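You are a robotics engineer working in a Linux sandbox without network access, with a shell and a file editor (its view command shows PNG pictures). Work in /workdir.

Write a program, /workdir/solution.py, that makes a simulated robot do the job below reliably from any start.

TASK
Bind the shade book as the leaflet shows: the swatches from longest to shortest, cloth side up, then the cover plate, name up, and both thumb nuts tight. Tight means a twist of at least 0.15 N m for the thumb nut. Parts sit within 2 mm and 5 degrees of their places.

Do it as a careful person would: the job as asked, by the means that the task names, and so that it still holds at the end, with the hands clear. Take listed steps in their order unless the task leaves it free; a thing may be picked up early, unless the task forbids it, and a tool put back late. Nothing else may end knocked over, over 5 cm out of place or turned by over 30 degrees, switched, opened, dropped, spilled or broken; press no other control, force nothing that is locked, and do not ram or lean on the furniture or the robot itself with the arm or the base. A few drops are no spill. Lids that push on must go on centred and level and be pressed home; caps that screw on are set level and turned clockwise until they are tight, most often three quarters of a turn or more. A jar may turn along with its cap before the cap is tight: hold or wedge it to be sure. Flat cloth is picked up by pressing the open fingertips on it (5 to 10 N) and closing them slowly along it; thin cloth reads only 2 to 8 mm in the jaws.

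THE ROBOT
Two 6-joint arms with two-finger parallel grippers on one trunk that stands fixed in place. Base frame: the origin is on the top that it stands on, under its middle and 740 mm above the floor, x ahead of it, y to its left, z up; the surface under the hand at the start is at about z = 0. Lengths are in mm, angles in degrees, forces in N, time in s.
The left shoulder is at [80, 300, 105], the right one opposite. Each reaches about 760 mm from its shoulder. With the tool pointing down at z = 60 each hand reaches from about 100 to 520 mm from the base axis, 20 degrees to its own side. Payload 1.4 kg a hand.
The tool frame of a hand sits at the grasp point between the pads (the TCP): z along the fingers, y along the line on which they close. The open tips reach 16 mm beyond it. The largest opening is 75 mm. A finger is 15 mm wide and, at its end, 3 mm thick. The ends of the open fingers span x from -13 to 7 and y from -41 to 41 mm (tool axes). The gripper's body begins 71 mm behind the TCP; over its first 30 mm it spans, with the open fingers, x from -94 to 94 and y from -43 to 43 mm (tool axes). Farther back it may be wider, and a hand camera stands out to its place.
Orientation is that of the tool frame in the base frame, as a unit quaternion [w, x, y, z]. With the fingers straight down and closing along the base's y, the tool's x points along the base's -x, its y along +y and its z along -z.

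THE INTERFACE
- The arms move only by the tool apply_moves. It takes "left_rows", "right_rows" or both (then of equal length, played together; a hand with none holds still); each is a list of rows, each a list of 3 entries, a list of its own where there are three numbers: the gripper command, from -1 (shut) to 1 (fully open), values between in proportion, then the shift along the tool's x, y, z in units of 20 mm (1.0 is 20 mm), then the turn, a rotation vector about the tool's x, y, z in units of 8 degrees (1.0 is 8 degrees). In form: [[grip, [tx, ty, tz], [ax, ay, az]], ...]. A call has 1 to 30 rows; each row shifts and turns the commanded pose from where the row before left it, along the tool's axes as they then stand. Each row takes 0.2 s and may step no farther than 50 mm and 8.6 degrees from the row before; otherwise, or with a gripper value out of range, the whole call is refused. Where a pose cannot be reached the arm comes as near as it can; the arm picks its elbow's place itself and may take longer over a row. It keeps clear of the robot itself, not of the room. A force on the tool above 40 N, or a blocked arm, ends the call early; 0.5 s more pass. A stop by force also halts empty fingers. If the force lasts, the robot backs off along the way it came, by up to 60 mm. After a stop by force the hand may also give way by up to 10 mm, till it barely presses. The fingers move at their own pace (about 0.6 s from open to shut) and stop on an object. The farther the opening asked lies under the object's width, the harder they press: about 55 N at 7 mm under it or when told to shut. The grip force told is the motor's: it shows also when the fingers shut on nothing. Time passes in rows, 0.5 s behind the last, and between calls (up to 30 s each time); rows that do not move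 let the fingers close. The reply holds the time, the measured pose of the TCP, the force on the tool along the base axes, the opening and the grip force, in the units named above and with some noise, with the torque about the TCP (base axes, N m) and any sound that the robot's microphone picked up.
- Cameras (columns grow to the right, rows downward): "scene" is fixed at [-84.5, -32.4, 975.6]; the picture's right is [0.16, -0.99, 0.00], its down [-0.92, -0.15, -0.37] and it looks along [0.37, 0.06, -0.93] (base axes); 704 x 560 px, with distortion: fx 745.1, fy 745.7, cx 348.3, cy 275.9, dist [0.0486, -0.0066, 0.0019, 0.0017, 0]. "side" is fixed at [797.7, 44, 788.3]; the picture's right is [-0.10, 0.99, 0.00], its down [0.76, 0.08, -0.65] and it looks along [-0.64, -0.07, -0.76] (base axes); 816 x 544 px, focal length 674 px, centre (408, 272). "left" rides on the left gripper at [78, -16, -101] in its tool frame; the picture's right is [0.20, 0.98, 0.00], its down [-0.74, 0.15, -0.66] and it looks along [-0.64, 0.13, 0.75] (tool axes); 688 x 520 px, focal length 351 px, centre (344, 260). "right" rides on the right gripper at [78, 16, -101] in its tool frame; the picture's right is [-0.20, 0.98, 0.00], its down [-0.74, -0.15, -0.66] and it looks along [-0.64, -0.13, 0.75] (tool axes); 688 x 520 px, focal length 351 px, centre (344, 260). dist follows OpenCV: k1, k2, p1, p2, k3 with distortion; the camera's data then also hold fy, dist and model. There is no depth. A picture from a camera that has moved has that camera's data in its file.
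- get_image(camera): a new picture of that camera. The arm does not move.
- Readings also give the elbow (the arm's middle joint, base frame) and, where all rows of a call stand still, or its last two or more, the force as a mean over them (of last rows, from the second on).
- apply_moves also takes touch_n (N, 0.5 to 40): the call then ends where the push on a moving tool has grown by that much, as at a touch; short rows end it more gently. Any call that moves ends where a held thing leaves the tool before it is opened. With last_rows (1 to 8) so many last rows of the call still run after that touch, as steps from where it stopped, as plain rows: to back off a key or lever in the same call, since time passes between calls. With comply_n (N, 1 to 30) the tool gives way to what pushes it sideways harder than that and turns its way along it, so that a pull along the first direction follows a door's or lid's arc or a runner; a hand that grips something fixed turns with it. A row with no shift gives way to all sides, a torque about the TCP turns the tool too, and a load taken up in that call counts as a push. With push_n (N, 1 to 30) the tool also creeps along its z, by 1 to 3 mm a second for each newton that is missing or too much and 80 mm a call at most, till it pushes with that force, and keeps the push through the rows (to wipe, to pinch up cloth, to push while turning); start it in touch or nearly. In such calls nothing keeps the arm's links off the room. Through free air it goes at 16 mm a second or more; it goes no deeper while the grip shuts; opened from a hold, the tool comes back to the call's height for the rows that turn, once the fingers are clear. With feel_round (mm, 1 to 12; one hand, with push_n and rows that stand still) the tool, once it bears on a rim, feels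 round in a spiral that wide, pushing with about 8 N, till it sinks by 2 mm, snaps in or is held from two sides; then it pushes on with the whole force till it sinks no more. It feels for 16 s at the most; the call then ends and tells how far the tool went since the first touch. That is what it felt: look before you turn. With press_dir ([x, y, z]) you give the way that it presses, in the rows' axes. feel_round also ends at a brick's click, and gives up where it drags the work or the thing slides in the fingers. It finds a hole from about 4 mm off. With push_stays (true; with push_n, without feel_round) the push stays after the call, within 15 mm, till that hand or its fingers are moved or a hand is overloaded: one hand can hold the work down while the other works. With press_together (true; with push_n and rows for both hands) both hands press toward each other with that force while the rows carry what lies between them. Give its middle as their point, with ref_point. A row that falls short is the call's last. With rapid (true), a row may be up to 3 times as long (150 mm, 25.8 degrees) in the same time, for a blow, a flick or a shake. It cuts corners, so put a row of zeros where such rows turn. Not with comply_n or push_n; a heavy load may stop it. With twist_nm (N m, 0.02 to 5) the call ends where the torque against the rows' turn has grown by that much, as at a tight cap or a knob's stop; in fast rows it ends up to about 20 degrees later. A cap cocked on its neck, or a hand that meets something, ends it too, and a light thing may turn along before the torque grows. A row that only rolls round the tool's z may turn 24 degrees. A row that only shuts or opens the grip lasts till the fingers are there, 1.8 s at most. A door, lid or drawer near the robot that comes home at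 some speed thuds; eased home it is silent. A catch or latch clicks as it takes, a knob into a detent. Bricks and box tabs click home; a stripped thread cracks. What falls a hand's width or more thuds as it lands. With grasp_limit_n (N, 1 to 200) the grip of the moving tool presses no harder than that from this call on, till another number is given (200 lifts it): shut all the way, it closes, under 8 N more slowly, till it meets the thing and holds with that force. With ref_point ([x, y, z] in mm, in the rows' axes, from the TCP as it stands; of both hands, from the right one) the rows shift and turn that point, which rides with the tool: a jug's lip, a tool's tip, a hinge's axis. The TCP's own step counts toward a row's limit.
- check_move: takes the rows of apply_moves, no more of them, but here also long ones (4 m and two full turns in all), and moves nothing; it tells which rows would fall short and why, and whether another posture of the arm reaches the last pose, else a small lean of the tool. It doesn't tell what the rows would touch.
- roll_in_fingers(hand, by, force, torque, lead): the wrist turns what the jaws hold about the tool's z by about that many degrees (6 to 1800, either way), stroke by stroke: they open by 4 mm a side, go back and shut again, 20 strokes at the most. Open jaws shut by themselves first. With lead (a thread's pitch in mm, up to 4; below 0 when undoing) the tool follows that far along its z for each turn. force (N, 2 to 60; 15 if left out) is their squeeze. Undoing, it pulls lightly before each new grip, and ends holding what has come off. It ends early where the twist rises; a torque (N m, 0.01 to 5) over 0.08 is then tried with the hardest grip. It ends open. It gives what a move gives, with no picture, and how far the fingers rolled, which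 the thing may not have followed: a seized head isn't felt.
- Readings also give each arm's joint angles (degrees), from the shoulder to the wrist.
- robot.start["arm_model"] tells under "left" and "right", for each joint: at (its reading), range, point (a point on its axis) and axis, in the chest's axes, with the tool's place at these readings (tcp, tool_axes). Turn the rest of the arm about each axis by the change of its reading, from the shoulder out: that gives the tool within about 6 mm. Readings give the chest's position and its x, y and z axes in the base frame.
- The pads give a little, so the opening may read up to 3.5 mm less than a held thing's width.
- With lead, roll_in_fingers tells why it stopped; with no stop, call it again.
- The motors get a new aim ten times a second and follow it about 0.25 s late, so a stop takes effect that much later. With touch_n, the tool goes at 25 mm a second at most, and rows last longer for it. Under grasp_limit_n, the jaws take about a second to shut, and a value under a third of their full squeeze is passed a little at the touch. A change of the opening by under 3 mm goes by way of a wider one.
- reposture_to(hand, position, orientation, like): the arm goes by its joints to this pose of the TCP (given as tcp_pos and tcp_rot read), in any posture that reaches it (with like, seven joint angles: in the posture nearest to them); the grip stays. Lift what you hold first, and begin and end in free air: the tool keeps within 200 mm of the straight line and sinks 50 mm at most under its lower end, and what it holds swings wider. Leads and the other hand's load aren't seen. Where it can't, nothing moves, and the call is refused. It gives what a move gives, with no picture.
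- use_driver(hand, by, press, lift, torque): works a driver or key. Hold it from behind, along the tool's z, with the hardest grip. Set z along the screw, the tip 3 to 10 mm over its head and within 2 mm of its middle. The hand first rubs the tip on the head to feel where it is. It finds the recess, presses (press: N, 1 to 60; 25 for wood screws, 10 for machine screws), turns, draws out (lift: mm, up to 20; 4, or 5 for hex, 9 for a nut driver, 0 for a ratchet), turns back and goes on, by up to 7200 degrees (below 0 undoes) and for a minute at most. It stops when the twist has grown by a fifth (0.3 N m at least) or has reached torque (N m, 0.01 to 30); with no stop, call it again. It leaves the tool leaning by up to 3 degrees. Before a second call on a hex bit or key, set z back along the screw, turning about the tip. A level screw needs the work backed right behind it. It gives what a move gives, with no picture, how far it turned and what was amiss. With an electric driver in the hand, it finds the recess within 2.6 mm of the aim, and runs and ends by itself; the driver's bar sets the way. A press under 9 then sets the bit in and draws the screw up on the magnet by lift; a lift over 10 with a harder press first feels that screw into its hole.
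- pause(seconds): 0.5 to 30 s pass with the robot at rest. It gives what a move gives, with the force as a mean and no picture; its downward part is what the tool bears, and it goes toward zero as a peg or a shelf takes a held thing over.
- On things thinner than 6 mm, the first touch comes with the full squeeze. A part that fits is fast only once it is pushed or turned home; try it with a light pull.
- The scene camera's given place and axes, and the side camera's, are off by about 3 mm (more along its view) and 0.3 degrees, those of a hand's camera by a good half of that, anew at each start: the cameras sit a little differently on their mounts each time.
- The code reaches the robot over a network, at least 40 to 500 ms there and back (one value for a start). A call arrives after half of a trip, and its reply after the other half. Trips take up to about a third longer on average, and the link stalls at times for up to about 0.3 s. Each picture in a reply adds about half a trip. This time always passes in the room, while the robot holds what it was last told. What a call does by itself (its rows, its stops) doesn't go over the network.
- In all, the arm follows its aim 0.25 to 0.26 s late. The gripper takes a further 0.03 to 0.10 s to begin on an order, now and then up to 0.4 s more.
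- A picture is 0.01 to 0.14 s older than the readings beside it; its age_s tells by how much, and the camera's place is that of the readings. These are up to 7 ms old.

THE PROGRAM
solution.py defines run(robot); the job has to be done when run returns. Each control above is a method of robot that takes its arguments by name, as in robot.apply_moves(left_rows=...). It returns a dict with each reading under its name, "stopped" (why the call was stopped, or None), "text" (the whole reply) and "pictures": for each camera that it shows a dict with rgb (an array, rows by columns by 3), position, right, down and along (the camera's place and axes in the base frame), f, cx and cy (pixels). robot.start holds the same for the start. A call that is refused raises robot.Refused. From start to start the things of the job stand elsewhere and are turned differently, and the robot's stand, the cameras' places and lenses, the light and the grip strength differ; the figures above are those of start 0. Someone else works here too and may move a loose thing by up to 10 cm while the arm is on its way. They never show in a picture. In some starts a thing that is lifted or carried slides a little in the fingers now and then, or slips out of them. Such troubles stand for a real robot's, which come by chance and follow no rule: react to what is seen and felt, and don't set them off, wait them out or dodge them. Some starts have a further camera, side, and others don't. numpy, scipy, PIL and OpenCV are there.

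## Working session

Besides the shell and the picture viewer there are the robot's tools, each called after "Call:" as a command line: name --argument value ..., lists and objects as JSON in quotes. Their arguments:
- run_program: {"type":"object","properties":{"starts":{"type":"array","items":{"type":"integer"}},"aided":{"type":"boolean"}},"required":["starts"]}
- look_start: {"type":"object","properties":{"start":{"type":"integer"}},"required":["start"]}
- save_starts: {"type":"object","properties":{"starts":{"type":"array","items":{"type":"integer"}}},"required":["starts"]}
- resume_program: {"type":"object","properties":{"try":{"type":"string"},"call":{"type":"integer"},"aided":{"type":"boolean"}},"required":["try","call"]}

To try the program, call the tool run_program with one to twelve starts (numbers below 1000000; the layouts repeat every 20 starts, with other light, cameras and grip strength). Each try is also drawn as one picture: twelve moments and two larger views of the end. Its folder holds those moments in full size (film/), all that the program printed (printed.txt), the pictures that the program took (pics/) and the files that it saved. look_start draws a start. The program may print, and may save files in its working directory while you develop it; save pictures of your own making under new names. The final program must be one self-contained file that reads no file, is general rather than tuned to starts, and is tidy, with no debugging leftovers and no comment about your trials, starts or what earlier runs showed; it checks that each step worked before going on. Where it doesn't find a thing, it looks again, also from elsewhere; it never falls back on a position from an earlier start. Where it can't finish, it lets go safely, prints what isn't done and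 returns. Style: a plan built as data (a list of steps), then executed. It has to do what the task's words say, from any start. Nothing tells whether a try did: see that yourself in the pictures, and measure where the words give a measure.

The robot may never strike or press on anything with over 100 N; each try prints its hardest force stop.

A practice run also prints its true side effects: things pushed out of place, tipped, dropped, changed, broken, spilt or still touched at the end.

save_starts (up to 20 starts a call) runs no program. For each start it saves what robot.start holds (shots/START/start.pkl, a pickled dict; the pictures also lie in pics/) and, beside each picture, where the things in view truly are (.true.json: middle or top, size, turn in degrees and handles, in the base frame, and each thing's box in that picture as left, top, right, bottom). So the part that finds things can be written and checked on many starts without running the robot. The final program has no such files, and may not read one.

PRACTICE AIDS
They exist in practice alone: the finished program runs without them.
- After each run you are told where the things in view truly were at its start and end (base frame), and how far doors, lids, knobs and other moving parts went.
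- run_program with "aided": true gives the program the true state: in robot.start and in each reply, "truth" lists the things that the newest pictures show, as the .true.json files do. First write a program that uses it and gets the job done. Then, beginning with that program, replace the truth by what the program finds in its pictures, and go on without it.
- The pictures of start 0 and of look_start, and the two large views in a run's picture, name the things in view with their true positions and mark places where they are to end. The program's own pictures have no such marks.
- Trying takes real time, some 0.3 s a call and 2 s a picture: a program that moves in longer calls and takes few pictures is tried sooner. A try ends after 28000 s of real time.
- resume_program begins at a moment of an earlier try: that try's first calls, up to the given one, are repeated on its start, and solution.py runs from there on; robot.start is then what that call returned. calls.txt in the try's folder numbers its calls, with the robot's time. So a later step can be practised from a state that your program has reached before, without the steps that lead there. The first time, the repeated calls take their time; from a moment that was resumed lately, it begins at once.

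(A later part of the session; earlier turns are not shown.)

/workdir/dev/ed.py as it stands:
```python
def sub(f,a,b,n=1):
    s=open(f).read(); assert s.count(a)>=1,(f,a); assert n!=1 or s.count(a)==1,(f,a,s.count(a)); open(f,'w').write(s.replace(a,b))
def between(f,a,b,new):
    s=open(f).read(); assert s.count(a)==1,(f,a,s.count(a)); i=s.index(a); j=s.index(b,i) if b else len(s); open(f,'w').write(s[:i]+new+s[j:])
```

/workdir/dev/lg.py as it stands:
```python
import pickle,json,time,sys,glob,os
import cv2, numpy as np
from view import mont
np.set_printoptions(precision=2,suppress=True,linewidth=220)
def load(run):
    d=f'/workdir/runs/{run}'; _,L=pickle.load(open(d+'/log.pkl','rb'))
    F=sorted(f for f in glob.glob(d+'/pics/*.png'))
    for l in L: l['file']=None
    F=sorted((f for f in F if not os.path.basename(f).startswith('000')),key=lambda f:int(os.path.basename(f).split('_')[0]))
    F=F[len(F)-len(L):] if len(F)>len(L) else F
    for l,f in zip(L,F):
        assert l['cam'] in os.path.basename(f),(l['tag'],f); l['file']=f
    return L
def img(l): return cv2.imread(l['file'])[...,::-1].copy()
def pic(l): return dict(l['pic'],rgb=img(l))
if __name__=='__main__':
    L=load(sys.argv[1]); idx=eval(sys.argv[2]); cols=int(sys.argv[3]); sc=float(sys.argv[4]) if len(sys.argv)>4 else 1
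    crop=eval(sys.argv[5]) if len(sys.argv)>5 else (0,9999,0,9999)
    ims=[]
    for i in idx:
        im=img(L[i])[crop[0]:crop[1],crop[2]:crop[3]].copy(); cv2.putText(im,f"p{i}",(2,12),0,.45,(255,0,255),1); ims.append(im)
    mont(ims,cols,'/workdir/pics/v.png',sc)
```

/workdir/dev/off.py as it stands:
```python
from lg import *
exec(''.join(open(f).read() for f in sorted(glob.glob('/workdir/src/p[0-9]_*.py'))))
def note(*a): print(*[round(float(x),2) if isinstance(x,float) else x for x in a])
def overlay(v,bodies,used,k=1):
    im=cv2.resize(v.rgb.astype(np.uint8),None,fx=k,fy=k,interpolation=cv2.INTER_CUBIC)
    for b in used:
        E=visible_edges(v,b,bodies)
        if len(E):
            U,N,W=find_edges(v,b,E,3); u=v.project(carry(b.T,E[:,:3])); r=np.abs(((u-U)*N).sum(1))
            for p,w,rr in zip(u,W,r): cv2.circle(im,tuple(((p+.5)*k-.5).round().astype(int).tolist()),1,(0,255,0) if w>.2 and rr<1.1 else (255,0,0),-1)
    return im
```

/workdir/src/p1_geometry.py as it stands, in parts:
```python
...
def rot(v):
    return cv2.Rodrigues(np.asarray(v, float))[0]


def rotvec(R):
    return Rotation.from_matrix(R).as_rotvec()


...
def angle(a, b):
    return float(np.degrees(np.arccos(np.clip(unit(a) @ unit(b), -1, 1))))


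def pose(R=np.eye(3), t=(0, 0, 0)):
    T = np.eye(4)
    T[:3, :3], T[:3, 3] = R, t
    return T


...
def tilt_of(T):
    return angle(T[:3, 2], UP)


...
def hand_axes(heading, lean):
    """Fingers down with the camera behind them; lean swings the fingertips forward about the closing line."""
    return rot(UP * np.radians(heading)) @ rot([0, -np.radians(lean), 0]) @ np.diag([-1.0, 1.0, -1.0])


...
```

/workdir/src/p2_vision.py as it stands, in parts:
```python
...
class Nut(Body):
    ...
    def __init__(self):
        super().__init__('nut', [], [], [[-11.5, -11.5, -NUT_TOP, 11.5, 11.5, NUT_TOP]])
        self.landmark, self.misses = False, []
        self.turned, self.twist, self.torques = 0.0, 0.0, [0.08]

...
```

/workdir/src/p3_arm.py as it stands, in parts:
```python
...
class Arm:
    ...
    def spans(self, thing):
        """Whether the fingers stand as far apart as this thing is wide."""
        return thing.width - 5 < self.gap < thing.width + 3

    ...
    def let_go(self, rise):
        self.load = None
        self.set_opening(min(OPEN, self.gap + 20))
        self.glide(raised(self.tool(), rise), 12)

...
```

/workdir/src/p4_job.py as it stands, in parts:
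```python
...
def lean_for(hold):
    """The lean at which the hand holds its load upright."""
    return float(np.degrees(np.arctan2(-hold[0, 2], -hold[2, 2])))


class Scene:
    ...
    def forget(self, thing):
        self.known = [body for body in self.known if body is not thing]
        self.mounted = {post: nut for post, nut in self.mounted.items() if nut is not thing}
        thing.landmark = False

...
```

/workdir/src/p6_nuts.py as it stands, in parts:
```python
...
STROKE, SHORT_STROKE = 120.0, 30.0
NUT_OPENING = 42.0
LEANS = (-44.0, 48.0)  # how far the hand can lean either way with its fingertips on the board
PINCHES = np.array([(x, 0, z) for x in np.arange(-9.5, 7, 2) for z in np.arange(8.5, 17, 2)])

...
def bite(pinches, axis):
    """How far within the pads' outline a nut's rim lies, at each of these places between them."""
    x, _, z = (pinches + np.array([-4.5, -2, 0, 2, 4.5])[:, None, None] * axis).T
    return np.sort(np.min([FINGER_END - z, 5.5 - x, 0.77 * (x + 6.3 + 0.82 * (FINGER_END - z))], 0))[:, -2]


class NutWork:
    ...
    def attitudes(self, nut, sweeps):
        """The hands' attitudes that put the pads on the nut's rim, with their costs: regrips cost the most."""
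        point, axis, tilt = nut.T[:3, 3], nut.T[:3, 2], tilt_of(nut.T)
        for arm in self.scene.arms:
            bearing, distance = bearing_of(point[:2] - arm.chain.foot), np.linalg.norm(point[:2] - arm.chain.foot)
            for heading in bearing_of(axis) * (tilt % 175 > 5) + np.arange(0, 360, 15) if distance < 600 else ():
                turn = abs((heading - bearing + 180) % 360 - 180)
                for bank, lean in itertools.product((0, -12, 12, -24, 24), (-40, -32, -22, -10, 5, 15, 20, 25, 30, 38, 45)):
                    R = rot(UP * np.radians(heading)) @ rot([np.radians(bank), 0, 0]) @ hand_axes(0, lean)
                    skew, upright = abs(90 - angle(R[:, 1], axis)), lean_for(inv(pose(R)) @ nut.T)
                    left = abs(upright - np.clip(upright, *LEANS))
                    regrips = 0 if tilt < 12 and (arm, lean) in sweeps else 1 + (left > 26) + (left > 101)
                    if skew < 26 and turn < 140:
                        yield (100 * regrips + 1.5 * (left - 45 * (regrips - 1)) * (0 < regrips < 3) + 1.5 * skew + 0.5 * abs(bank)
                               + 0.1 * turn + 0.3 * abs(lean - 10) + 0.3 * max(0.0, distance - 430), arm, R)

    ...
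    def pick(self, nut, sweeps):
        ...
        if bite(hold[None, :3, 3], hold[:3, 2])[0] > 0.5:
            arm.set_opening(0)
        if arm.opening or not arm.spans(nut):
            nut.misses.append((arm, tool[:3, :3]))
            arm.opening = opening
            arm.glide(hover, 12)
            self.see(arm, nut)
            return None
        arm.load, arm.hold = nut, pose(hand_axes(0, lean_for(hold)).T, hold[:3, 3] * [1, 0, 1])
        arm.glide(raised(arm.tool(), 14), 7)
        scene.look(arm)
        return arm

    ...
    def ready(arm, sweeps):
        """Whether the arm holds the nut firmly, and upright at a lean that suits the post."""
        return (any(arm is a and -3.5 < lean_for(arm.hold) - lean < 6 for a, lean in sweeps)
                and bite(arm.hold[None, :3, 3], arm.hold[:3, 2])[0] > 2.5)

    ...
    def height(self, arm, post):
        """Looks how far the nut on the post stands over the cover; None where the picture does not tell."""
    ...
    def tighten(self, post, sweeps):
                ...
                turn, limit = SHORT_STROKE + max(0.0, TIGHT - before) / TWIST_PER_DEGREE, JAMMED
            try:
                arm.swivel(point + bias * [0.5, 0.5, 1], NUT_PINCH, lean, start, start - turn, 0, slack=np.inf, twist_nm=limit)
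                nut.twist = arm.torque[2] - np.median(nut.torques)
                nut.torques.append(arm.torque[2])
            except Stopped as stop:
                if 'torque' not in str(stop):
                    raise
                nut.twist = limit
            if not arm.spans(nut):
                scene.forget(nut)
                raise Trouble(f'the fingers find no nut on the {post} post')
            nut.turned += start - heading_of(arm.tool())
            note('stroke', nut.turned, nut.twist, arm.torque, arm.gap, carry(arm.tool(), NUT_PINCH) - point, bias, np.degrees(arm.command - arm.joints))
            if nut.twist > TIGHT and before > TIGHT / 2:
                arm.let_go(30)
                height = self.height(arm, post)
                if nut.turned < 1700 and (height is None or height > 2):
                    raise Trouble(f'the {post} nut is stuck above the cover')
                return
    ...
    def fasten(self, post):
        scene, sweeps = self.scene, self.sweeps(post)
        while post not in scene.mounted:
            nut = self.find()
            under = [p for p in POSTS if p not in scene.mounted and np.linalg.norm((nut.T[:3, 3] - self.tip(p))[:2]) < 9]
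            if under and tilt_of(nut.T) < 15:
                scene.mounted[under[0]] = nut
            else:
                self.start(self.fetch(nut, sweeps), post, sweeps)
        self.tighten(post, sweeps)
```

View /workdir/runs/026_start122/film.png

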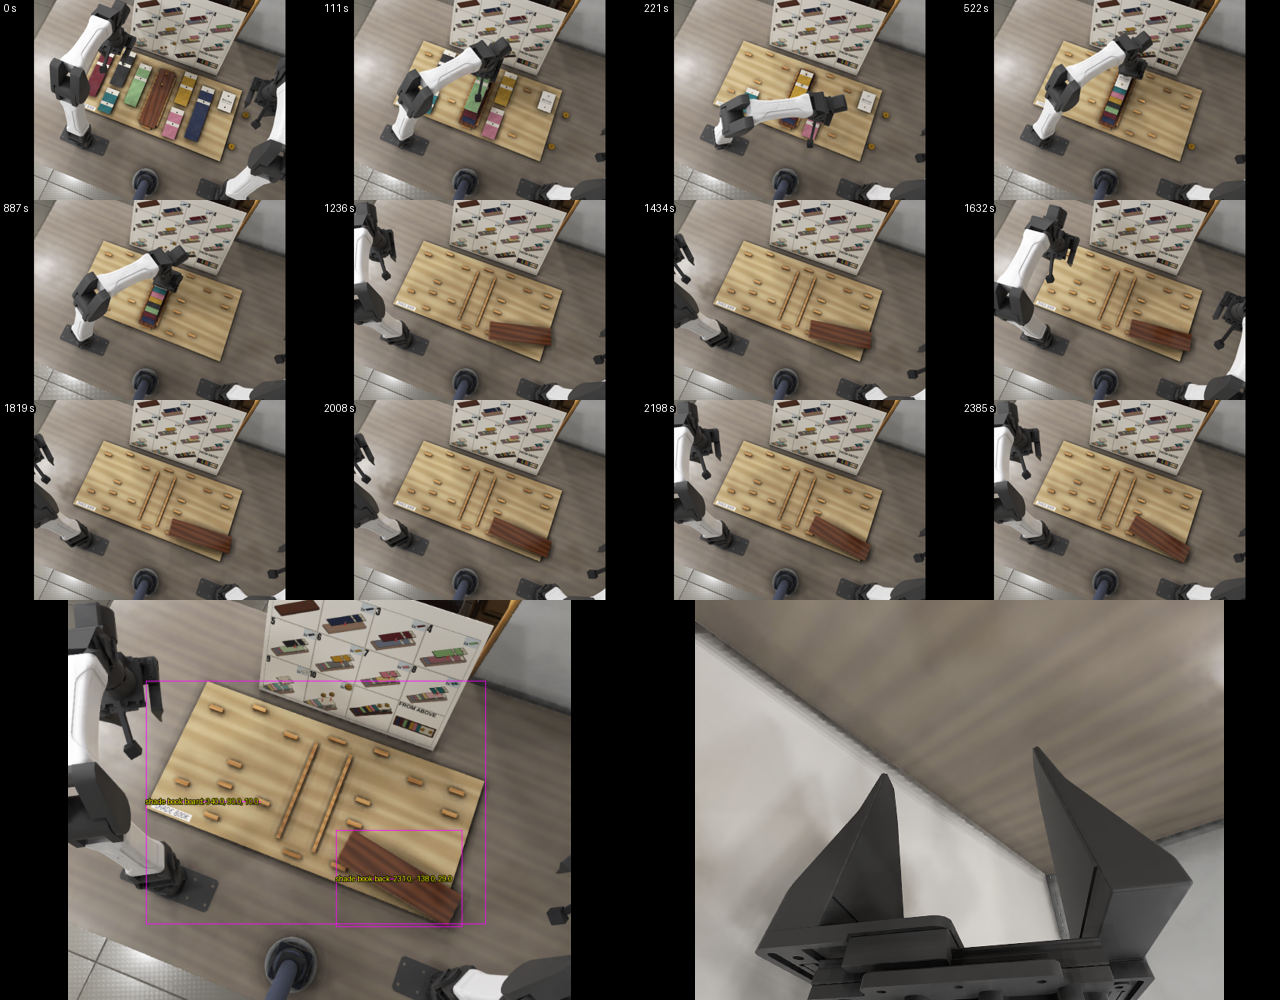

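```bash
cd /workdir/runs; for d in 026_start1*; do echo $d; grep -v "CHECK " $d/out.txt | grep -B2 -A3 "STOP.*torque" | grep "stroke\|STOP" | cut -c1-170 | sed 's/apply_moves stopped in//' | head -12; done 2>&1 | head -120
```

```text
026_start112
026_start113
[503|p62|1080s] stroke 2157.08 0.12 [ 0.2  -0.09  0.21] 23.3 [ 0.61 -0.84  0.58] [5.38 2.63 3.35] [ 0.46  1.56 -1.74  1.26  1.7   1.89]
[507|p62|1092s] stroke 2209.97 0.44 [-0.01  0.06  0.53] 22.1 [ 0.13 -0.17  1.21] [5.52 2.56 3.13] [ 0.28 -0.63  0.16 -0.94  1.97  3.84]
[511|p62|1100s] STOP  row 6 (right hand): the torque grew by the amount asked; the commanded pose is now the measured one
[511|p62|1100s] stroke 2235.2 0.65 [0.04 0.08 0.12] 22.1 [0.85 1.04 0.3 ] [4.91 2.15 3.27] [0. 0. 0. 0. 0. 0.]
026_start114
[465|p57|1010s] stroke 2037.91 0.0 [ 0.07 -0.01  0.07] 22.2 [ 1.09 -1.09 -0.16] [ 4.05 -1.4   3.12] [ 0.55  1.62 -1.91  1.77  2.    1.39]
[469|p57|1022s] stroke 2156.84 0.07 [ 0.16 -0.02  0.14] 23.6 [ 1.42 -0.52  0.48] [ 3.96 -1.36  2.89] [ 0.35  1.51 -1.65  1.71  1.8   1.9 ]
[473|p57|1033s] STOP  row 6 (right hand): the torque grew by the amount asked; the commanded pose is now the measured one
[473|p57|1033s] stroke 2192.09 0.35 [ 0.05  0.06 -0.14] 23.4 [-0.13  0.04  0.7 ] [ 4.46 -1.02  2.84] [0. 0. 0. 0. 0. 0.]
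[477|p57|1042s] stroke 2217.32 0.53 [0.15 0.06 0.6 ] 22.3 [1.44 0.83 2.77] [ 3.49 -1.04  1.68] [ 0.07 -1.34  1.08 -1.49  1.97  5.28]
026_start115
[472|p56|1006s] stroke 2160.51 0.1 [0.17 0.02 0.16] 22.0 [-1.08  1.44  0.4 ] [ 6.17  0.11 -2.54] [ 0.24  0.9   0.63 -0.9   2.58  1.73]
[476|p56|1018s] stroke 2217.6 0.54 [0.19 0.   0.61] 23.6 [-0.25  0.83  1.67] [ 6.29  0.24 -2.8 ] [ 0.13 -0.61  1.87 -2.56  2.42  4.23]
[480|p56|1026s] STOP  row 5 (right hand): the torque grew by the amount asked; the commanded pose is now the measured one
[480|p56|1026s] stroke 2235.41 0.65 [ 0.11  0.01 -0.1 ] 22.2 [-0.57 -0.06  0.66] [ 6.39  0.31 -2.66] [0. 0. 0. 0. 0. 0.]
026_start116
[490|p62|1093s] stroke 1980.85 0.02 [ 0.2  -0.05  0.1 ] 23.6 [ 2.73  0.27 -0.53] [ 1.84 -4.97  2.67] [-0.    0.57 -0.32  1.12  0.58  0.15]
[494|p62|1105s] stroke 2100.82 -0.0 [0.16 0.02 0.08] 23.5 [ 1.15 -0.18  0.4 ] [ 2.65 -5.16  2.49] [-0.15  0.72 -0.17  0.71  0.88  0.6 ]
[498|p62|1117s] STOP  row 14 (right hand): the torque grew by the amount asked; the commanded pose is now the measured one
[498|p62|1117s] stroke 2192.33 0.35 [-0.06  0.02 -0.16] 21.6 [1.36 1.   0.36] [ 2.68 -5.43  2.55] [0. 0. 0. 0. 0. 0.]
[502|p62|1128s] stroke 2217.46 0.58 [0.09 0.11 0.66] 22.1 [-1.36 -4.25  1.7 ] [ 2.99 -3.43  2.25] [ 0.04 -1.62  1.27 -2.55  1.74  5.43]
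026_start117
[468|p58|998s] stroke 2038.88 0.02 [0.17 0.11 0.1 ] 22.2 [ 2.05 -0.47 -0.55] [-1.88 -2.26  6.39] [ 0.41  0.4  -0.9   1.73  1.29  1.1 ]
[472|p58|1010s] stroke 2158.6 0.04 [0.15 0.01 0.12] 23.3 [ 3.4  -0.49  0.1 ] [-2.86 -3.    6.31] [ 0.42  0.05 -0.25  1.53  0.89  1.4 ]
[476|p58|1021s] STOP  row 8 (right hand): the torque grew by the amount asked; the commanded pose is now the measured one
[476|p58|1021s] stroke 2203.82 0.35 [ 0.    0.02 -0.14] 23.6 [0.88 0.69 0.65] [-2.69 -2.52  6.32] [0. 0. 0. 0. 0. 0.]
[480|p58|1030s] stroke 2229.59 0.43 [-0.01  0.06  0.52] 21.8 [-1.43 -2.62  6.63] [-0.86 -1.36  4.32] [-0.02 -0.92  0.7  -1.67  1.03  4.92]
026_start118
026_start119
026_start120
026_start121
[345|p51|699s] stroke 2156.86 0.17 [0.13 0.02 0.25] 23.3 [ 1.14 -1.56 -0.93] [3.36 0.85 3.83] [ 0.21  1.63 -2.34  2.2   1.05  2.06]
[349|p51|710s] stroke 2201.83 0.12 [-0.01  0.09  0.2 ] 22.4 [1.48 0.65 0.46] [3.27 0.86 4.15] [ 0.1  -1.28 -0.1   0.11  1.07  1.68]
[353|p51|719s] STOP  row 7 (right hand): the torque grew by the amount asked; the commanded pose is now the measured one
[353|p51|719s] stroke 2242.35 0.65 [-0.04  0.04 -0.25] 21.8 [2.92 2.37 0.13] [ 2.7  -0.02  4.19] [0. 0. 0. 0. 0. 0.]
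[357|p51|727s] STOP  row 6 (right hand): the torque grew by the amount asked; the commanded pose is now the measured one
[357|p51|727s] stroke 2263.33 0.65 [ 0.02 -0.02 -0.14] 22.1 [0.75 1.84 4.03] [ 3.16 -0.41  2.31] [0. 0. 0. 0. 0. 0.]
[468|p60|1017s] stroke 2040.39 0.02 [-0.05  0.17  0.1 ] 23.5 [ 1.64 -1.37 -0.57] [ 5.81 -0.23  4.88] [ 0.16  1.94 -2.95  2.7   0.89  0.71]
[472|p60|1030s] stroke 2159.84 0.06 [-0.06  0.24  0.14] 22.4 [-0.06 -0.93 -0.8 ] [5.7  0.38 5.32] [-0.    2.08 -3.3   2.92  1.19  1.15]
[476|p60|1040s] STOP  row 9 (right hand): the torque grew by the amount asked; the commanded pose is now the measured one
[476|p60|1040s] stroke 2213.95 0.35 [-0.1   0.01 -0.13] 23.4 [1.34 1.4  0.19] [5.94 0.05 5.62] [0. 0. 0. 0. 0. 0.]
[480|p60|1050s] stroke 2238.82 0.58 [0.08 0.1  0.67] 22.1 [1.37 0.08 5.04] [4.84 0.02 3.62] [-0.08 -1.46  1.32 -2.02  1.71  5.63]
026_start122
[445|p58|958s] stroke 2157.51 0.13 [-0.05 -0.1   0.22] 23.3 [ 0.42  0.78 -1.24] [ 1.01 -3.27  8.9 ] [-0.02  1.25 -2.99  3.02 -1.29 -1.47]
[449|p58|969s] stroke 2210.66 0.12 [0.09 0.03 0.21] 22.5 [ 2.92 -1.74 -0.83] [ 1.26 -3.46  9.59] [-0.06 -1.26 -0.97  1.67 -1.02 -1.42]
[453|p58|978s] STOP  row 7 (left hand): the torque grew by the amount asked; the commanded pose is now the measured one
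[453|p58|978s] stroke 2248.16 0.65 [ 0.11 -0.1  -0.07] 21.9 [ 4.38 -1.3  -0.28] [ 0.67 -3.38  9.85] [0. 0. 0. 0. 0. 0.]
026_start123
[458|p59|960s] stroke 2039.5 -0.02 [-0.05  0.13  0.07] 22.2 [ 1.24 -1.44 -0.36] [ 2.64 -0.85  5.01] [ 0.11  1.31 -1.99  1.89  0.7   0.56]
[462|p59|973s] stroke 2159.47 0.05 [0.16 0.   0.13] 23.3 [ 0.54 -0.82 -0.29] [ 2.83 -0.88  5.26] [-0.    1.33 -1.97  1.95  0.8   0.75]
[466|p59|983s] STOP  row 7 (right hand): the torque grew by the amount asked; the commanded pose is now the measured one
[466|p59|983s] stroke 2199.01 0.35 [ 0.04  0.09 -0.28] 23.7 [0.18 0.49 0.8 ] [ 3.28 -0.71  5.42] [0. 0. 0. 0. 0. 0.]
[470|p59|992s] stroke 2223.79 0.43 [0.08 0.06 0.52] 22.1 [1.41 2.13 4.86] [ 3.08 -0.81  3.77] [-0.05 -1.47  1.29 -1.44  2.01  5.61]
```

```bash
cd /workdir/dev; cat > w1.py <<'E'
import pickle,sys,numpy as np
from off import *
np.set_printoptions(precision=2,suppress=True,linewidth=200)
M,L=pickle.load(open('/workdir/runs/026_start122/log.pkl','rb'))
for n,name,k,r in M:
    if 445<=n<=458:
        rows=k.get('left_rows')
        print(n,name,len(rows) if rows else '', {a:b for a,b in k.items() if 'rows' not in a}, r['left_tcp_pos'], r['left_finger_gap'], r['left_ft_force'], r['left_joint angles'])
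E
python3 w1.py
```

```text
445 apply_moves 20 {'twist_nm': 0.35} [386.7, 85.6, 68.2] 23.3 [-5.4, 2.0, -0.1] [32.6, 25.1, 0.0, 85.6, 61.9, 75.8, -57.7]
446 apply_moves 2 {} [385.0, 82.9, 69.1] 42.3 [3.1, -1.7, -1.0] [32.8, 25.0, 0.0, 85.6, 61.9, 75.2, -57.6]
447 apply_moves 19 {} [383.3, 78.2, 68.0] 42.3 [-4.3, 3.4, -0.7] [33.8, 25.3, 0.0, 85.4, 62.3, 101.5, 60.9]
448 apply_moves 2 {} [383.7, 77.6, 68.9] 23.7 [5.1, -2.7, -0.3] [33.8, 25.1, 0.0, 85.4, 62.1, 101.3, 61.0]
449 apply_moves 11 {'twist_nm': 0.65} [385.9, 79.9, 68.6] 22.5 [4.5, -3.3, 0.9] [33.2, 22.7, 0.0, 89.4, 52.5, 90.1, 7.9]
450 apply_moves 2 {} [383.7, 79.0, 68.3] 42.3 [-2.4, 1.7, -0.6] [33.5, 22.7, 0.0, 89.4, 52.8, 90.1, 7.9]
451 apply_moves 11 {} [385.0, 77.7, 68.9] 42.3 [-2.5, 2.7, -1.3] [33.7, 25.5, 0.0, 84.9, 62.4, 101.4, 61.1]
452 apply_moves 2 {} [385.1, 77.7, 69.7] 23.5 [6.4, -3.3, 1.3] [33.7, 25.0, 0.0, 85.4, 61.8, 101.3, 60.9]
453 apply_moves 11 {'twist_nm': 0.65} [387.2, 79.2, 69.1] 21.9 [-0.2, -0.2, 0.4] [33.3, 22.7, 0.0, 89.3, 53.1, 94.2, 23.2]
454 apply_moves 2 {} [385.0, 78.3, 78.3] 42.0 [-4.2, 3.2, -2.3] [33.5, 22.8, 0.0, 86.9, 56.1, 94.3, 24.4]
455 apply_moves 9 {} [383.5, 77.7, 77.2] 42.0 [-4.1, 3.9, -1.4] [33.8, 25.7, 0.0, 82.7, 65.3, 101.7, 62.4]
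456 apply_moves 2 {} [386.1, 75.8, 79.4] 0.0 [4.3, -2.9, 3.2] [33.7, 24.9, 0.0, 83.4, 63.9, 101.4, 62.4]
457 apply_moves 8 {'twist_nm': 0.65} [385.7, 75.7, 79.4] 0.0 [4.4, -3.8, 1.4] [33.6, 23.1, 0.0, 86.3, 57.0, 95.8, 32.5]
458 apply_moves 1 {} [385.5, 75.7, 79.6] 20.0 [4.0, -4.1, 2.6] [33.5, 22.9, 0.0, 86.6, 56.7, 95.5, 32.3]
```

```bash
cd /workdir/dev; cat > w2.py <<'E'
import pickle,sys,numpy as np
from off import *
np.set_printoptions(precision=2,suppress=True,linewidth=200)
for run,side,a,b in (('026_start122','left',377,449),('026_start117','right',400,472),('026_start121','right',400,472),('026_start115','right',404,476),('026_start116','right',422,494)):
    M,L=pickle.load(open(f'/workdir/runs/{run}/log.pkl','rb'))
    R={n:r for n,_,_,r in M}
    def rd(n):
        w,x,y,z=R[n][side+'_tcp_rot']; return pose(Rotation.from_quat([x,y,z,w]).as_matrix(),R[n][side+'_tcp_pos'])
    print(run,'measured',(rd(b-2)-rd(a+2))[:3,3])
    for name,dec,mode in (('exact',9,0),('r3',3,0),('r2',2,0),('turn first',9,1),('mid',9,2)):
        T=rd(a+2)
        for n,nm,k,r in M:
            if a+2<n<=b-2:
                for g,s,t in k[side+'_rows']:
                    s=np.round(s,dec)*20; t=np.radians(np.round(t,dec)*8)
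                    T=T@(pose(rot(t),s) if mode==0 else pose(rot(t),rot(t)@s) if mode==1 else pose(rot(t),rot(t/2)@s))
        print('  ',name,(T-rd(a+2))[:3,3],np.degrees(rotvec(T[:3,:3]@rd(a+2)[:3,:3].T)))
    print('   meas rot',np.degrees(rotvec(rd(b-2)[:3,:3]@rd(a+2)[:3,:3].T)))
E
python3 w2.py
```

```text
026_start122 measured [ 0.8 -3.5  1.3]
   exact [ 0.95 -3.21  8.9 ] [ 0.02  0.01 -0.02]
   r3 [ 1.52 -3.1   8.65] [ 0.1   0.04 -0.23]
   r2 [-5.2   9.81 18.31] [-3.65 -0.59 -0.25]
   turn first [14.69 -2.09 12.64] [ 0.02  0.01 -0.02]
   mid [ 7.82 -2.64 10.9 ] [ 0.02  0.01 -0.02]
   meas rot [-0.43  0.02 -0.41]
026_start117 measured [2.4 1.3 3. ]
   exact [-2.76 -3.31 -5.63] [-1.62  2.23  0.49]
   r3 [-2.82 -3.71 -6.45] [-1.28  2.49  0.64]
   r2 [-4.63  3.11 -7.07] [-1.61 -4.01  4.85]
   turn first [ 0.89  1.83 -0.47] [-1.62  2.23  0.49]
   mid [-0.98 -0.8  -2.9 ] [-1.62  2.23  0.49]
   meas rot [ 0.56 -0.78  0.04]
026_start121 measured [-0.3 -0.2  0.7]
   exact [5.43 0.29 1.7 ] [-0.96  1.27  0.83]
   r3 [5.42 0.41 2.07] [-0.96  1.33  0.87]
   r2 [8.31 2.77 9.2 ] [-7.84  5.99  0.29]
   turn first [9.72 7.03 6.81] [-0.96  1.27  0.83]
   mid [7.54 3.65 4.38] [-0.96  1.27  0.83]
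   meas rot [0.06 0.22 0.28]
026_start115 measured [ 4.5 -1.2  2. ]
   exact [ 6.22 -0.13 -2.62] [ 0.01 -0.02 -0.01]
   r3 [ 6.85 -0.34 -2.56] [ 0.06  0.06 -0.09]
   r2 [  0.15   0.19 -10.83] [ 1.21 -4.89  1.71]
   turn first [19.22 -1.33  1.68] [ 0.01 -0.02 -0.01]
   mid [12.69 -0.81 -0.34] [ 0.01 -0.02 -0.01]
   meas rot [-0.45  0.65  0.43]
026_start116 measured [-2.6  0.2  3.9]
   exact [  0.48  -6.53 -11.5 ] [-1.5   2.39  0.81]
   r3 [  0.56  -5.98 -10.89] [-1.55  2.62  0.95]
   r2 [ 3.25 -7.23  2.41] [-9.47  4.94 -1.01]
   turn first [-9.61  4.63 -6.08] [-1.5   2.39  0.81]
   mid [-4.69 -1.01 -8.65] [-1.5   2.39  0.81]
   meas rot [ 0.58  0.02 -0.07]
```

```bash
cd /workdir/runs/026_start120; grep -v "CHECK " out.txt | awk '/CHECKPOINT.*cover/{f=1} f' | grep -v stroke | head -120 | cut -c1-230
```

```text
[218|p38|363s] CHECKPOINT 218 ('bind', 'cover')
[218|p38|363s] sweeps far [('right', 15, 120), ('right', 20, 120), ('right', 25, 120), ('right', 30, 120), ('left', 15, 120), ('left', 20, 120), ('left', 25, 120), ('left', 30, 120)]
[220|p39|369s] nut spot [ 139.27 -219.33   20.  ] 439.28
[220|p39|369s] nut spot [ 289.34 -317.65    9.  ] 277.76
[224|p40|378s]   look r  [ 165.1 -194.8   79.3] d [ 1.9  1.1 -1.6] [ 0.1 -0.3 -0.1] sd [0.26 0.38 0.48] boa77/83
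[224|p40|378s] nut 1.03 [ 138.77 -218.74   19.96] 0.09 71.52
[245|p40|385s] grasp 87.07 right [ 139.13 -215.79   32.91] lean 15.0 heading 15.0 bank -12.0 pinch [ 4.5  0.  12.5] 42.0 own 13.041299452934673 free 2.9059614149750876 hover [ -8.28   0.   -30.91]
[248|p41|402s]   look r  [ 134.7 -211.6   63.7] d [-0.2 -0.4  0.4] [ 0.   0.1 -0.1] sd [0.37 0.65 0.47] boa99/127
[248|p41|402s] nut 0.97 [ 138.95 -218.3    19.88] 0.15 -6.62
[250|p41|405s] closing [-2.53  1.91 -0.81]
[254|p42|409s]   look r  [ 136.9 -219.1   47.7] d [ 0.3  0.4 -0.3] [0.  0.  0.1] sd [0.45 0.59 0.5 ] boa61/88 held 0.8 [ 1.9 -0.6 11.7] 14.4 gap 22.8
[256|p42|417s] resync right [ 0.03 -1.17 -0.37 -0.28 -0.15 -0.05]
[260|p43|423s]   look r  [393.5  25.3  86.3] d [-0.1  0.   0. ] [-0.4  0.  -0. ] sd [0.13 0.13 0.16] boa128/171 pos29/34 cov19/20 held 0.78 [ 1.7 -0.8 11.7] 12.5 gap 22.7
[260|p43|423s] book [-0.7  -0.47  0.  ] -0.18
[260|p43|423s] hover [ 1.49  3.55 -0.  ] 9.44 [0.74 0.09 0.25]
[267|p44|431s]   look r  [395.   28.1  86.6] d [-0.1 -0.  -0.1] [ 0.  0. -0.] sd [0.13 0.13 0.16] boa130/174 pos32/37 cov20/22 held 0.79 [ 1.7 -0.8 11.8] 12.5 gap 22.6
[267|p44|431s] book [-0.76 -0.41  0.  ] -0.14
[267|p44|431s] hover [-0.18  0.74 -0.  ] 9.73 [ 1.39 -0.27  0.1 ]
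[270|p44|436s] in [-0.09  0.01 -1.01] [ 1.24  0.5  44.51]
[271|p44|440s] in [ 0.15  0.17 -1.03] [ 1.25  0.73 44.52]
[272|p44|444s] in [ 0.41 -0.41 -0.94] [ 1.11  0.85 44.72]
[273|p44|447s] resync right [ 0.08  0.39 -1.08  0.04  0.05  0.27]
[277|p45|453s]   look r  [393.1  25.2  82.1] d [ 0.3 -0.2 -0.4] [-0.2 -0.1 -0. ] sd [0.14 0.14 0.17] boa106/158 pos18/23 cov16/18 held 0.95 [ 1.6 -0.7 11.7] 12.6 gap 22.7
[277|p45|453s] book [-0.65 -0.34  0.  ] -0.18
[277|p45|453s] hover [ 2.06  3.99 -0.  ] 5.28 [-1.5   1.33  0.01]
[286|p46|463s]   look r  [396.   28.9  82.2] d [ 0.7 -0.3  0.6] [ 0.1 -0.1 -0.2] sd [0.13 0.12 0.15] boa104/169 pos26/32 cov19/20 held 0.88 [ 1.6 -0.6 11.7] 12.7 gap 22.4
[286|p46|463s] book [-0.72 -0.3   0.  ] -0.11
[286|p46|463s] hover [-1.04  0.09  0.  ] 5.35 [-0.74  0.64 -0.2 ]
[290|p46|469s] in [ 0.06  0.41 -0.69] [-0.32  1.97 44.26]
[291|p46|474s] in [ 0.21  0.63 -0.72] [-0.57  2.08 44.39]
[292|p46|478s] in [ 0.32  0.66 -0.94] [-0.57  2.2  44.5 ]
[293|p46|481s] resync right [ 0.04  0.48 -1.38  0.45 -0.02  0.07]
[295|p46|485s] resync right [-0.06 -1.32 -1.08  0.05 -0.12 -0.03]
[298|p47|487s]   look r  [391.9  26.7  77.2] d [-0.2  0.1 -0.1] [-0.1 -0.   0. ] sd [0.13 0.14 0.17] boa112/150 pos20/23 tea1/9 cov17/19 held 0.95 [ 1.5 -0.5 11.8] 12.9 gap 22.2
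[298|p47|487s] book [-0.58 -0.27  0.  ] -0.18
[298|p47|487s] hover [ 3.08  2.15 -0.  ] 0.39 [-1.87  1.71  0.11]
[301|p48|492s]   look r  [392.   27.   86.4] d [-0.6  0.5  0.3] [-0.1  0.1  0.1] sd [0.14 0.15 0.2 ] boa108/175 pos30/36 cov18/20 held 0.92 [ 1.6 -0.5 11.8] 12.9 gap 22.2
[301|p48|492s] book [-0.66 -0.24  0.  ] -0.15
[301|p48|492s] hover [2.92 1.76 0.  ] 9.55 [ 0.46 -0.48 -0.19]
[310|p49|503s]   look r  [393.2  26.3  85.4] d [ 0.3 -0.6 -0.1] [ 0.  -0.  -0.1] sd [0.14 0.16 0.2 ] boa120/174 pos28/36 cov18/20 held 0.84 [ 1.6 -0.4 11.8] 12.9 gap 22.6
[310|p49|503s] book [-0.74 -0.21  0.  ] -0.14
[310|p49|503s] hover [1.57 2.6  0.  ] 8.56 [ 0.08 -0.93 -0.31]
[316|p50|510s]   look r  [394.9  28.1  85.4] d [ 0.7 -0.5  0.2] [-0.1 -0.1 -0.1] sd [0.13 0.13 0.16] boa116/175 pos29/37 cov19/22 held 0.86 [ 1.6 -0.4 11.8] 12.9 gap 22.6
[316|p50|510s] book [-0.74 -0.14  0.  ] -0.08
[316|p50|510s] hover [-0.26  0.82  0.  ] 8.56 [ 0.45 -1.42 -0.33]
[325|p51|520s]   look r  [394.1  28.8  85.4] d [-0.5  0.5 -0.1] [-0.1 -0.   0.1] sd [0.14 0.12 0.15] boa113/174 pos30/37 cov18/21 held 0.85 [ 1.6 -0.3 11.8] 12.9 gap 22.6
[325|p51|520s] book [-0.69 -0.05  0.  ] -0.06
[325|p51|520s] hover [0.73 0.1  0.  ] 8.55 [ 0.66 -1.03 -0.36]
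[327|p51|524s] in [-0.31  0.02 -1.05] [-0.35 -0.27 44.27]
[328|p51|528s] in [-0.2  -0.11 -1.15] [-0.35 -0.16 44.28]
[329|p51|532s] in [ 0.02  0.74 -1.27] [-0.46  0.08 44.27]
[332|p52|537s]   look r  [393.4  27.   88.2] d [ 0.6 -0.7  0.2] [-0.1 -0.1 -0.2] sd [0.14 0.13 0.18] boa110/171 pos31/37 cov18/20 held 0.94 [ 1.6 -0.3 11.8] 12.9 gap 22.5
[332|p52|537s] book [-0.71 -0.01  0.  ] -0.06
[332|p52|537s] hover [ 1.87  2.24 -0.  ] 11.35 [-0.64  0.64  0.02]
[338|p53|543s]   look r  [394.6  29.4  88.2] d [-0.2  0.4  0.2] [-0.1 -0.  -0. ] sd [0.14 0.14 0.18] boa110/172 pos33/37 cov18/22 held 0.88 [ 1.6 -0.3 11.8] 13.0 gap 22.5
[338|p53|543s] book [-0.67 -0.1   0.  ] -0.03
[338|p53|543s] hover [ 0.64 -0.39 -0.  ] 11.31 [-0.05  0.5   0.04]
[340|p53|547s] in [-0.34  0.05 -1.03] [-0.63  1.93 44.49]
[341|p53|551s] in [-0.18  0.16 -1.05] [-0.62  2.17 44.46]
[342|p53|555s] in [ 0.04  0.12 -0.96] [-0.5   2.16 44.52]
[343|p53|559s] TROUBLE fasten ('far',) the nut does not go on
[346|p54|566s]   look r  [215.3 -76.2  49.5] d [ 0.7 -0.9 -1.4] [-0.3 -0.  -0.1] sd [0.07 0.16 0.15] boa147/211 blu19/23 red16/16 pin9/9 held 0.98 [ 1.7 -0.3 11.8] 13.1 gap 22.5
[348|p54|570s] set down [218.74 -69.95  19.48] 0.86
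[352|p55|574s]   look r  [217.1 -73.1  64.2] d [-0.1 -0.1 -0.6] [-0.2  0.   0. ] sd [0.1  0.25 0.18] boa178/223 pos5/14 blu17/23 red12/13 yel13/13 pin22/23 tea20/22
[352|p55|574s] nut 0.95 [217.86 -71.93  19.86] 0.09 57.94
[353|p55|579s] CHECKPOINT 353 clear
[353|p55|579s] sweeps far [('right', 15, 120), ('right', 20, 120), ('right', 25, 120), ('right', 30, 120), ('left', 15, 120), ('left', 20, 120), ('left', 25, 120), ('left', 30, 120)]
[354|p56|579s] nut spot [218.55 -72.45  20.  ] 398.99
[354|p56|579s] nut spot [ 289.39 -317.74    9.  ] 280.22
[358|p57|589s]   look r  [208.3 -89.4  88.8] d [-0.  -0.1  0. ] [-0.2 -0.1  0.2] sd [0.13 0.17 0.19] boa195/258 pos34/46 blu12/15 bla11/22 yel23/23 pin22/23 tea22/23 cov25/25
[358|p57|589s] nut 1.0 [218.09 -72.2   19.86] 0.08 71.31
[359|p57|589s] grasp 2.0 right [216.   -75.8   29.61] lean 15.0 heading 60.0 bank 0.0 pinch [-1.5  0.  10.5] 42.0 own 76.64893348843269 free 2.991712736639503 hover [  0.   0. -32.]
[362|p58|595s]   look r  [210.5 -84.7  57.8] d [ 0.2 -0.  -0.6] [-0.2 -0.1 -0.1] sd [0.08 0.17 0.17] boa170/213 blu11/17 yel20/20 pin21/23 tea18/20
[362|p58|595s] nut 0.99 [218.02 -71.59  19.8 ] 0.05 -106.32
[363|p58|598s] closing [-2.11  0.16 -1.62]
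[367|p59|602s]   look r  [213.6 -78.7  40.8] d [-0.2 -0.5 -0.6] [-0.1  0.  -0. ] sd [0.06 0.14 0.13] boa173/224 blu17/22 pin10/10 held 0.94 [-3.7  0.   8.9] 14.2 gap 23.0
[368|p59|608s] resync right [-0.12 -0.68  1.05 -1.11  0.03 -0.04]
[370|p59|612s] resync right [ 0.08 -0.48  0.85 -0.51  0.03  0.06]
[373|p60|614s]   look r  [393.3  23.9  88.7] d [ 0.  -0.4  0.2] [-0.2 -0.1 -0.1] sd [0.15 0.16 0.2 ] boa123/176 pos33/46 cov20/25 held 0.96 [-3.7 -0.   8.9] 14.2 gap 23.0
[373|p60|614s] book [-0.55 -0.06 -0.  ] -0.02
[373|p60|614s] hover [-0.88  1.7   0.  ] 15.94 [-0.25  0.12 -0.19]
[376|p61|617s]   look r  [392.5  25.   88.6] d [-0.1 -0.1  0. ] [ 0.   0.  -0.1] sd [0.14 0.14 0.17] boa121/176 pos30/46 cov21/24 held 0.94 [-3.7 -0.   8.9] 14.1 gap 23.0
[376|p61|617s] book [-0.57 -0.02 -0.  ] -0.0
[376|p61|617s] hover [-0.09  0.53  0.  ] 15.86 [ 0.16  0.32 -0.12]
[378|p61|622s] in [-0.79  0.4  -0.1 ] [-0.4   2.27 44.23]
[379|p61|626s] in [ 1.03 -0.46 -4.28] [-0.62  2.62 44.23]
[381|p61|630s] started [0.81 0.58 3.96]
[387|p62|643s]   look r  [397.9  24.4  95.9] d [ 0.  -0.1  1. ] [-0.2 -0.4 -0.1] sd [0.17 0.2  0.17] boa111/128 pos19/39 gre10/10 bla18/19 yel21/21 pin17/21 tea19/21 cov13/30
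[387|p62|643s] book [-0.1  -0.13  0.  ] 0.05
[387|p62|643s] on post 0.92 [-0.05  0.05  5.53] 0.09
[440|p62|805s] resync right [-0.06 -3.33  4.49 -3.21 -0.15 -0.86]
[468|p63|883s]   look r  [395.7  26.7  97.2] d [ 0.1 -0.2  0.8] [-0.2 -0.1 -0.1] sd [0.15 0.15 0.16] boa113/132 pos18/23 tea4/9 cov23/24
[468|p63|883s] book [-0.09 -0.19  0.  ] 0.09
[468|p63|883s] on post 0.9 [ 0.31 -0.19 -0.39] 0.22
[468|p63|883s] CHECKPOINT 468 ('fasten', 'far')
[468|p63|883s] sweeps near [('right', 15, 120), ('right', 20, 120), ('right', 25, 120), ('right', 30, 120), ('left', 15, 120), ('left', 20, 120), ('left', 25, 120), ('left', 30, 120)]
[470|p64|890s] nut spot [ 289.5  -317.74    9.  ] 277.79
[473|p65|896s]   look r  [ 269.9 -315.9   76.7] d [0.3 0.2 0.3] [ 0.2 -0.  -0.1] sd [0.76 0.21 0.61] boa79/82
[473|p65|896s] nut 0.75 [ 287.47 -316.85   12.89] 82.46 -100.38
[474|p65|896s] grasp 119.47 right [ 285.8  -325.92   19.01] lean 38.0 heading 79.62 bank 0.0 pinch [-3.5  0.  10.5] 42.0 own 103.20017152758496 free 4.036328654598684 hover [  0.   0. -32.]
[478|p66|908s]   look r  [ 281.7 -346.9   45.2] d [ 1.1 -1.6 -0.1] [-0.3 -0.4 -0.1] sd [0.51 0.52 0.21] boa195/254 pos4/33 blu1/18 red0/14 gre3/14 bla10/14 yel0/14 pin1/14 tea2/15 cov32/34
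[478|p66|908s] nut 0.68 [ 287.72 -317.06   12.37] 91.47 -94.21
[479|p66|912s] closing [-1.07 -1.09 -1.13]
[483|p67|915s]   look r  [ 286.  -326.3   33.9] d [ 0.4 -0.7 -0.5] [-0.1 -0.1  0. ] sd [0.52 0.49 0.17] boa183/265 pos4/12 blu18/36 red18/29 cov22/23 held 0.59 [-5.2 -0.  10.4] -51.1 gap 22.6
[487|p68|930s]   look r  [ 280.6 -132.6   53.6] d [ 0.6 -0.4 -0.8] [ 0.1 -0.3  0.1] sd [0.21 0.28 0.25] boa123/140 held 0.92 [-5.2 -0.1 10.5] -50.9 gap 22.6
[491|p68|934s] set down [ 278.1  -129.08   30.42] 4.79
[492|p68|936s] resync right [ 0.9   3.89  1.8  -5.2   0.6   0.  ]
[496|p69|939s]   look r  [ 277.  -136.6   77.1] d [ 0.  -0.  -0.5] [ 0.1 -0.3  0.1] sd [0.2  0.27 0.24] boa147/159
[496|p69|939s] nut 0.94 [ 279.13 -129.57   21.02] 5.36 -103.25
[497|p69|939s] grasp 5.39 right [ 278.17 -133.63   30.77] lean 15.0 heading 76.75 bank 0.0 pinch [-1.5  0.  10.5] 42.0 own 102.6550988539355 free 4.146860123279087 hover [ -0.   0. -32.]
[501|p70|952s]   look r  [ 275.6 -143.2   57.9] d [ 0.2 -1.   0.2] [-0.3  0.  -0. ] sd [0.21 0.33 0.13] boa137/186 blu11/16 tea17/20
[501|p70|952s] nut 0.98 [ 278.95 -129.33   19.96] 0.07 -124.17
[503|p70|956s] closing [ 1.92  2.5  -1.18]
[507|p71|960s]   look r  [ 278.4 -134.3   40.8] d [-0.9 -0.6 -0.2] [-0.2  0.1  0.1] sd [0.21 0.23 0.14] boa141/186 blu19/23 red15/17 held 0.98 [-0. -0.  9.] 15.3 gap 23.2
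[510|p72|967s]   look r  [343.   24.   85.2] d [ 0.3 -0.9 -0.2] [-0.2 -0.  -0. ] sd [0.12 0.12 0.15] boa120/133 pos6/14 yel6/11 pin14/23 tea19/23 held 0.96 [-0.  -0.   9.1] 15.4 gap 23.2
[510|p72|967s] book [-0.13 -0.26  0.  ] -0.0
[510|p72|967s] hover [ 0.37  3.58 -0.  ] 11.48 [-0.77  0.53  0.33]
[514|p73|972s]   look r  [343.6  27.6  85.3] d [ 0.  -0.3  0.3] [-0.   0.  -0.1] sd [0.11 0.13 0.14] boa117/144 pos10/23 yel5/10 pin14/21 tea21/23 held 0.88 [-0.  -0.1  9.1] 15.6 gap 23.2
[514|p73|972s] book [-0.16 -0.27  0.  ] -0.13
[514|p73|972s] hover [-0.39 -0.09 -0.  ] 11.51 [-0.    0.63  0.51]
```

```bash
cd /workdir/runs; for d in 01[5-9]_* 02[0-9]_*; do [ -f $d/out.txt ] && grep -v "CHECK " $d/out.txt | awk -v d=$d '/grasp .* bank/{s=$0; sub(/.*lean/,"lean",s); sub(/pinch.*/,"",s); b=s; sub(/.*bank /,"",b); pend=((b+0>3)||(b+0<-3)); if(pend){printf "\n%s %s",d,s}} pend&&/held/{h=$0; sub(/.*held/,"",h); if(n++<1)printf " | %s",h} pend&&/ in \[/{printf " in"} pend&&/started|set down|TROUBLE/{t=$0; sub(/^[^ ]* /,"",t); printf " => %s",substr(t,1,40); pend=0; n=0}'; done; echo
```

```text
017_start60 lean 15.0 heading 15.0 bank -24.0  |  0.53 [-2.2 -1.1 15.2] -7.8 gap 23.9 => set down [213.16 -71.22  20.24] 9.76
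017_start65 lean 25.0 heading -7.2 bank -12.0  |  0.7 [ 0.9 -0.6 12.9] 26.9 gap 24.6 in in in => started [ 1.29 -1.58  3.84]
017_start73 lean -22.0 heading -45.0 bank -12.0  |  0.9 [-10.   -0.4  14.3] -34.4 gap 22.1 => set down [ 261.53 -124.59   17.83] 1.04
017_start75 lean 20.0 heading 143.64 bank 12.0  |  0.77 [-1.2  0.3 15.4] 17.0 gap 24.6 => set down [ 263.   -126.42   18.6 ] 2.02
018_start99 lean -10.0 heading -60.22 bank 12.0 
018_start99 lean -32.0 heading -65.6 bank 12.0 
021_start100 lean 15.0 heading 15.0 bank -24.0 
021_start100 lean 20.0 heading -45.0 bank -12.0  |  0.56 [ 1.  -0.9 13.4] 11.0 gap 24.9 in in in in in in in in in in in in => TROUBLE fasten ('far',) the nut does not
026_start113 lean -22.0 heading -45.0 bank -12.0  => TROUBLE fasten ('far',) the nut slipped 
026_start117 lean -22.0 heading -30.0 bank -12.0  |  0.81 [-8.1 -0.1 13.8] -24.0 gap 22.1 => set down [ 260.1  -119.21   18.52] 0.55
026_start119 lean -10.0 heading -60.7 bank 12.0 
026_start120 lean 15.0 heading 15.0 bank -12.0  |  0.8 [ 1.9 -0.6 11.7] 14.4 gap 22.8 in in in in in in in in in in in in => TROUBLE fasten ('far',) the nut does not
026_start123 lean -22.0 heading 21.96 bank -12.0  |  0.64 [-3.5 -0.4 10. ] 45.5 gap 22.4 => set down [ 256.48 -116.79   20.69] 2.69
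```

```bash
cd /workdir/src; PYTHONPATH=../dev python3 - <<'E'
from ed import *
sub('p2_vision.py',"self.landmark, self.misses = False, []","self.landmark, self.askew, self.misses = False, False, []")
f='p6_nuts.py'
sub(f,"NUT_OPENING = 42.0\n","NUT_OPENING = 42.0\nASKEW = 7.0  # a nut that meets the pads at a greater angle stays cocked between them\n")
sub(f,"regrips = 0 if tilt < 12 and (arm, lean) in sweeps else","regrips = 0 if tilt < 12 and skew < ASKEW and (arm, lean) in sweeps else")
sub(f,"        arm.load, arm.hold = nut, pose(hand_axes(0, lean_for(hold)).T, hold[:3, 3] * [1, 0, 1])\n",
"        arm.load, arm.hold = nut, pose(hand_axes(0, lean_for(hold)).T, hold[:3, 3] * [1, 0, 1])\n        nut.askew = angle(hold[:3, 2], arm.hold[:3, 2]) > ASKEW\n")
sub(f,"""        \"\"\"Whether the arm holds the nut firmly, and upright at a lean that suits the post.\"\"\"
        return (any(arm is a and -3.5 < lean_for(arm.hold) - lean < 6 for a, lean in sweeps)
                and bite(""","""        \"\"\"Whether the arm holds the nut firmly and squarely, and upright at a lean that suits the post.\"\"\"
        return (any(arm is a and -3.5 < lean_for(arm.hold) - lean < 6 for a, lean in sweeps)
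                and not arm.load.askew and bite(""")
sub(f,"""                nut.twist = limit
            if not arm.spans(nut):
                scene.forget(nut)
                raise""","""                nut.twist, bias = limit, np.zeros(3)  # a stop makes the command start afresh
            if not arm.spans(nut):
                nut.twist = before
                arm.let_go(30)
                if self.height(arm, post) is None:
                    scene.forget(nut)
                raise""")
sub(f,"""            if under and tilt_of(nut.T) < 15:
""","""            if under and abs(tilt_of(nut.T) - 90) > 60:
""")
E
sed -n '/def tighten/,$p' p6_nuts.py
```

```text
    def tighten(self, post, sweeps):
        """Turns the nut down, stroke by stroke, until the wrist feels it tight."""
        scene, nut = self.scene, self.scene.mounted[post]
        (arm, lean), (start, end) = max(sweeps.items(), key=lambda s: s[1][0] - s[1][1] - s[0][1]
                                        - 0.05 * np.linalg.norm(self.tip(post)[:2] - s[0][0].chain.foot) + 10 * (not s[0][0].parked))
        scene.clear_for(arm)
        arm.opening = NUT_OPENING
        arm.travel(raised(pinching(self.tip(post), start, lean), 30), TRAVEL_HEIGHT)
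        self.height(arm, post)
        point, bias = self.tip(post) + UP * 2, np.zeros(3)
        arm.descend(pinching(point, start, lean))
        for _ in range(32):
            before, turn, limit = nut.twist, start - end, SEATED
            if before > BEARING:
                turn, limit = SHORT_STROKE + max(0.0, TIGHT - before) / TWIST_PER_DEGREE, JAMMED
            try:
                arm.swivel(point + bias * [0.5, 0.5, 1], NUT_PINCH, lean, start, start - turn, 0, slack=np.inf, twist_nm=limit)
                nut.twist = arm.torque[2] - np.median(nut.torques)
                nut.torques.append(arm.torque[2])
            except Stopped as stop:
                if 'torque' not in str(stop):
                    raise
                nut.twist, bias = limit, np.zeros(3)  # a stop makes the command start afresh
            if not arm.spans(nut):
                nut.twist = before
                arm.let_go(30)
                if self.height(arm, post) is None:
                    scene.forget(nut)
                raise Trouble(f'the fingers find no nut on the {post} post')
            nut.turned += start - heading_of(arm.tool())
            note('stroke', nut.turned, nut.twist, arm.torque, arm.gap, carry(arm.tool(), NUT_PINCH) - point, bias, np.degrees(arm.command - arm.joints))
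            if nut.twist > TIGHT and before > TIGHT / 2:
                arm.let_go(30)
                height = self.height(arm, post)
                if nut.turned < 1700 and (height is None or height > 2):
                    raise Trouble(f'the {post} nut is stuck above the cover')
                return
            arm.swivel(point + bias, NUT_PINCH, lean, heading_of(arm.tool()), start, NUT_OPENING)
            bias -= 0.5 * np.clip(carry(arm.tool(), NUT_PINCH) - point, -4, 4)
        raise Trouble(f'the {post} nut does not get tight')

    def fasten(self, post):
        scene, sweeps = self.scene, self.sweeps(post)
        while post not in scene.mounted:
            nut = self.find()
            under = [p for p in POSTS if p not in scene.mounted and np.linalg.norm((nut.T[:3, 3] - self.tip(p))[:2]) < 9]
            if under and abs(tilt_of(nut.T) - 90) > 60:
                scene.mounted[under[0]] = nut
            else:
                self.start(self.fetch(nut, sweeps), post, sweeps)
        self.tighten(post, sweeps)
```

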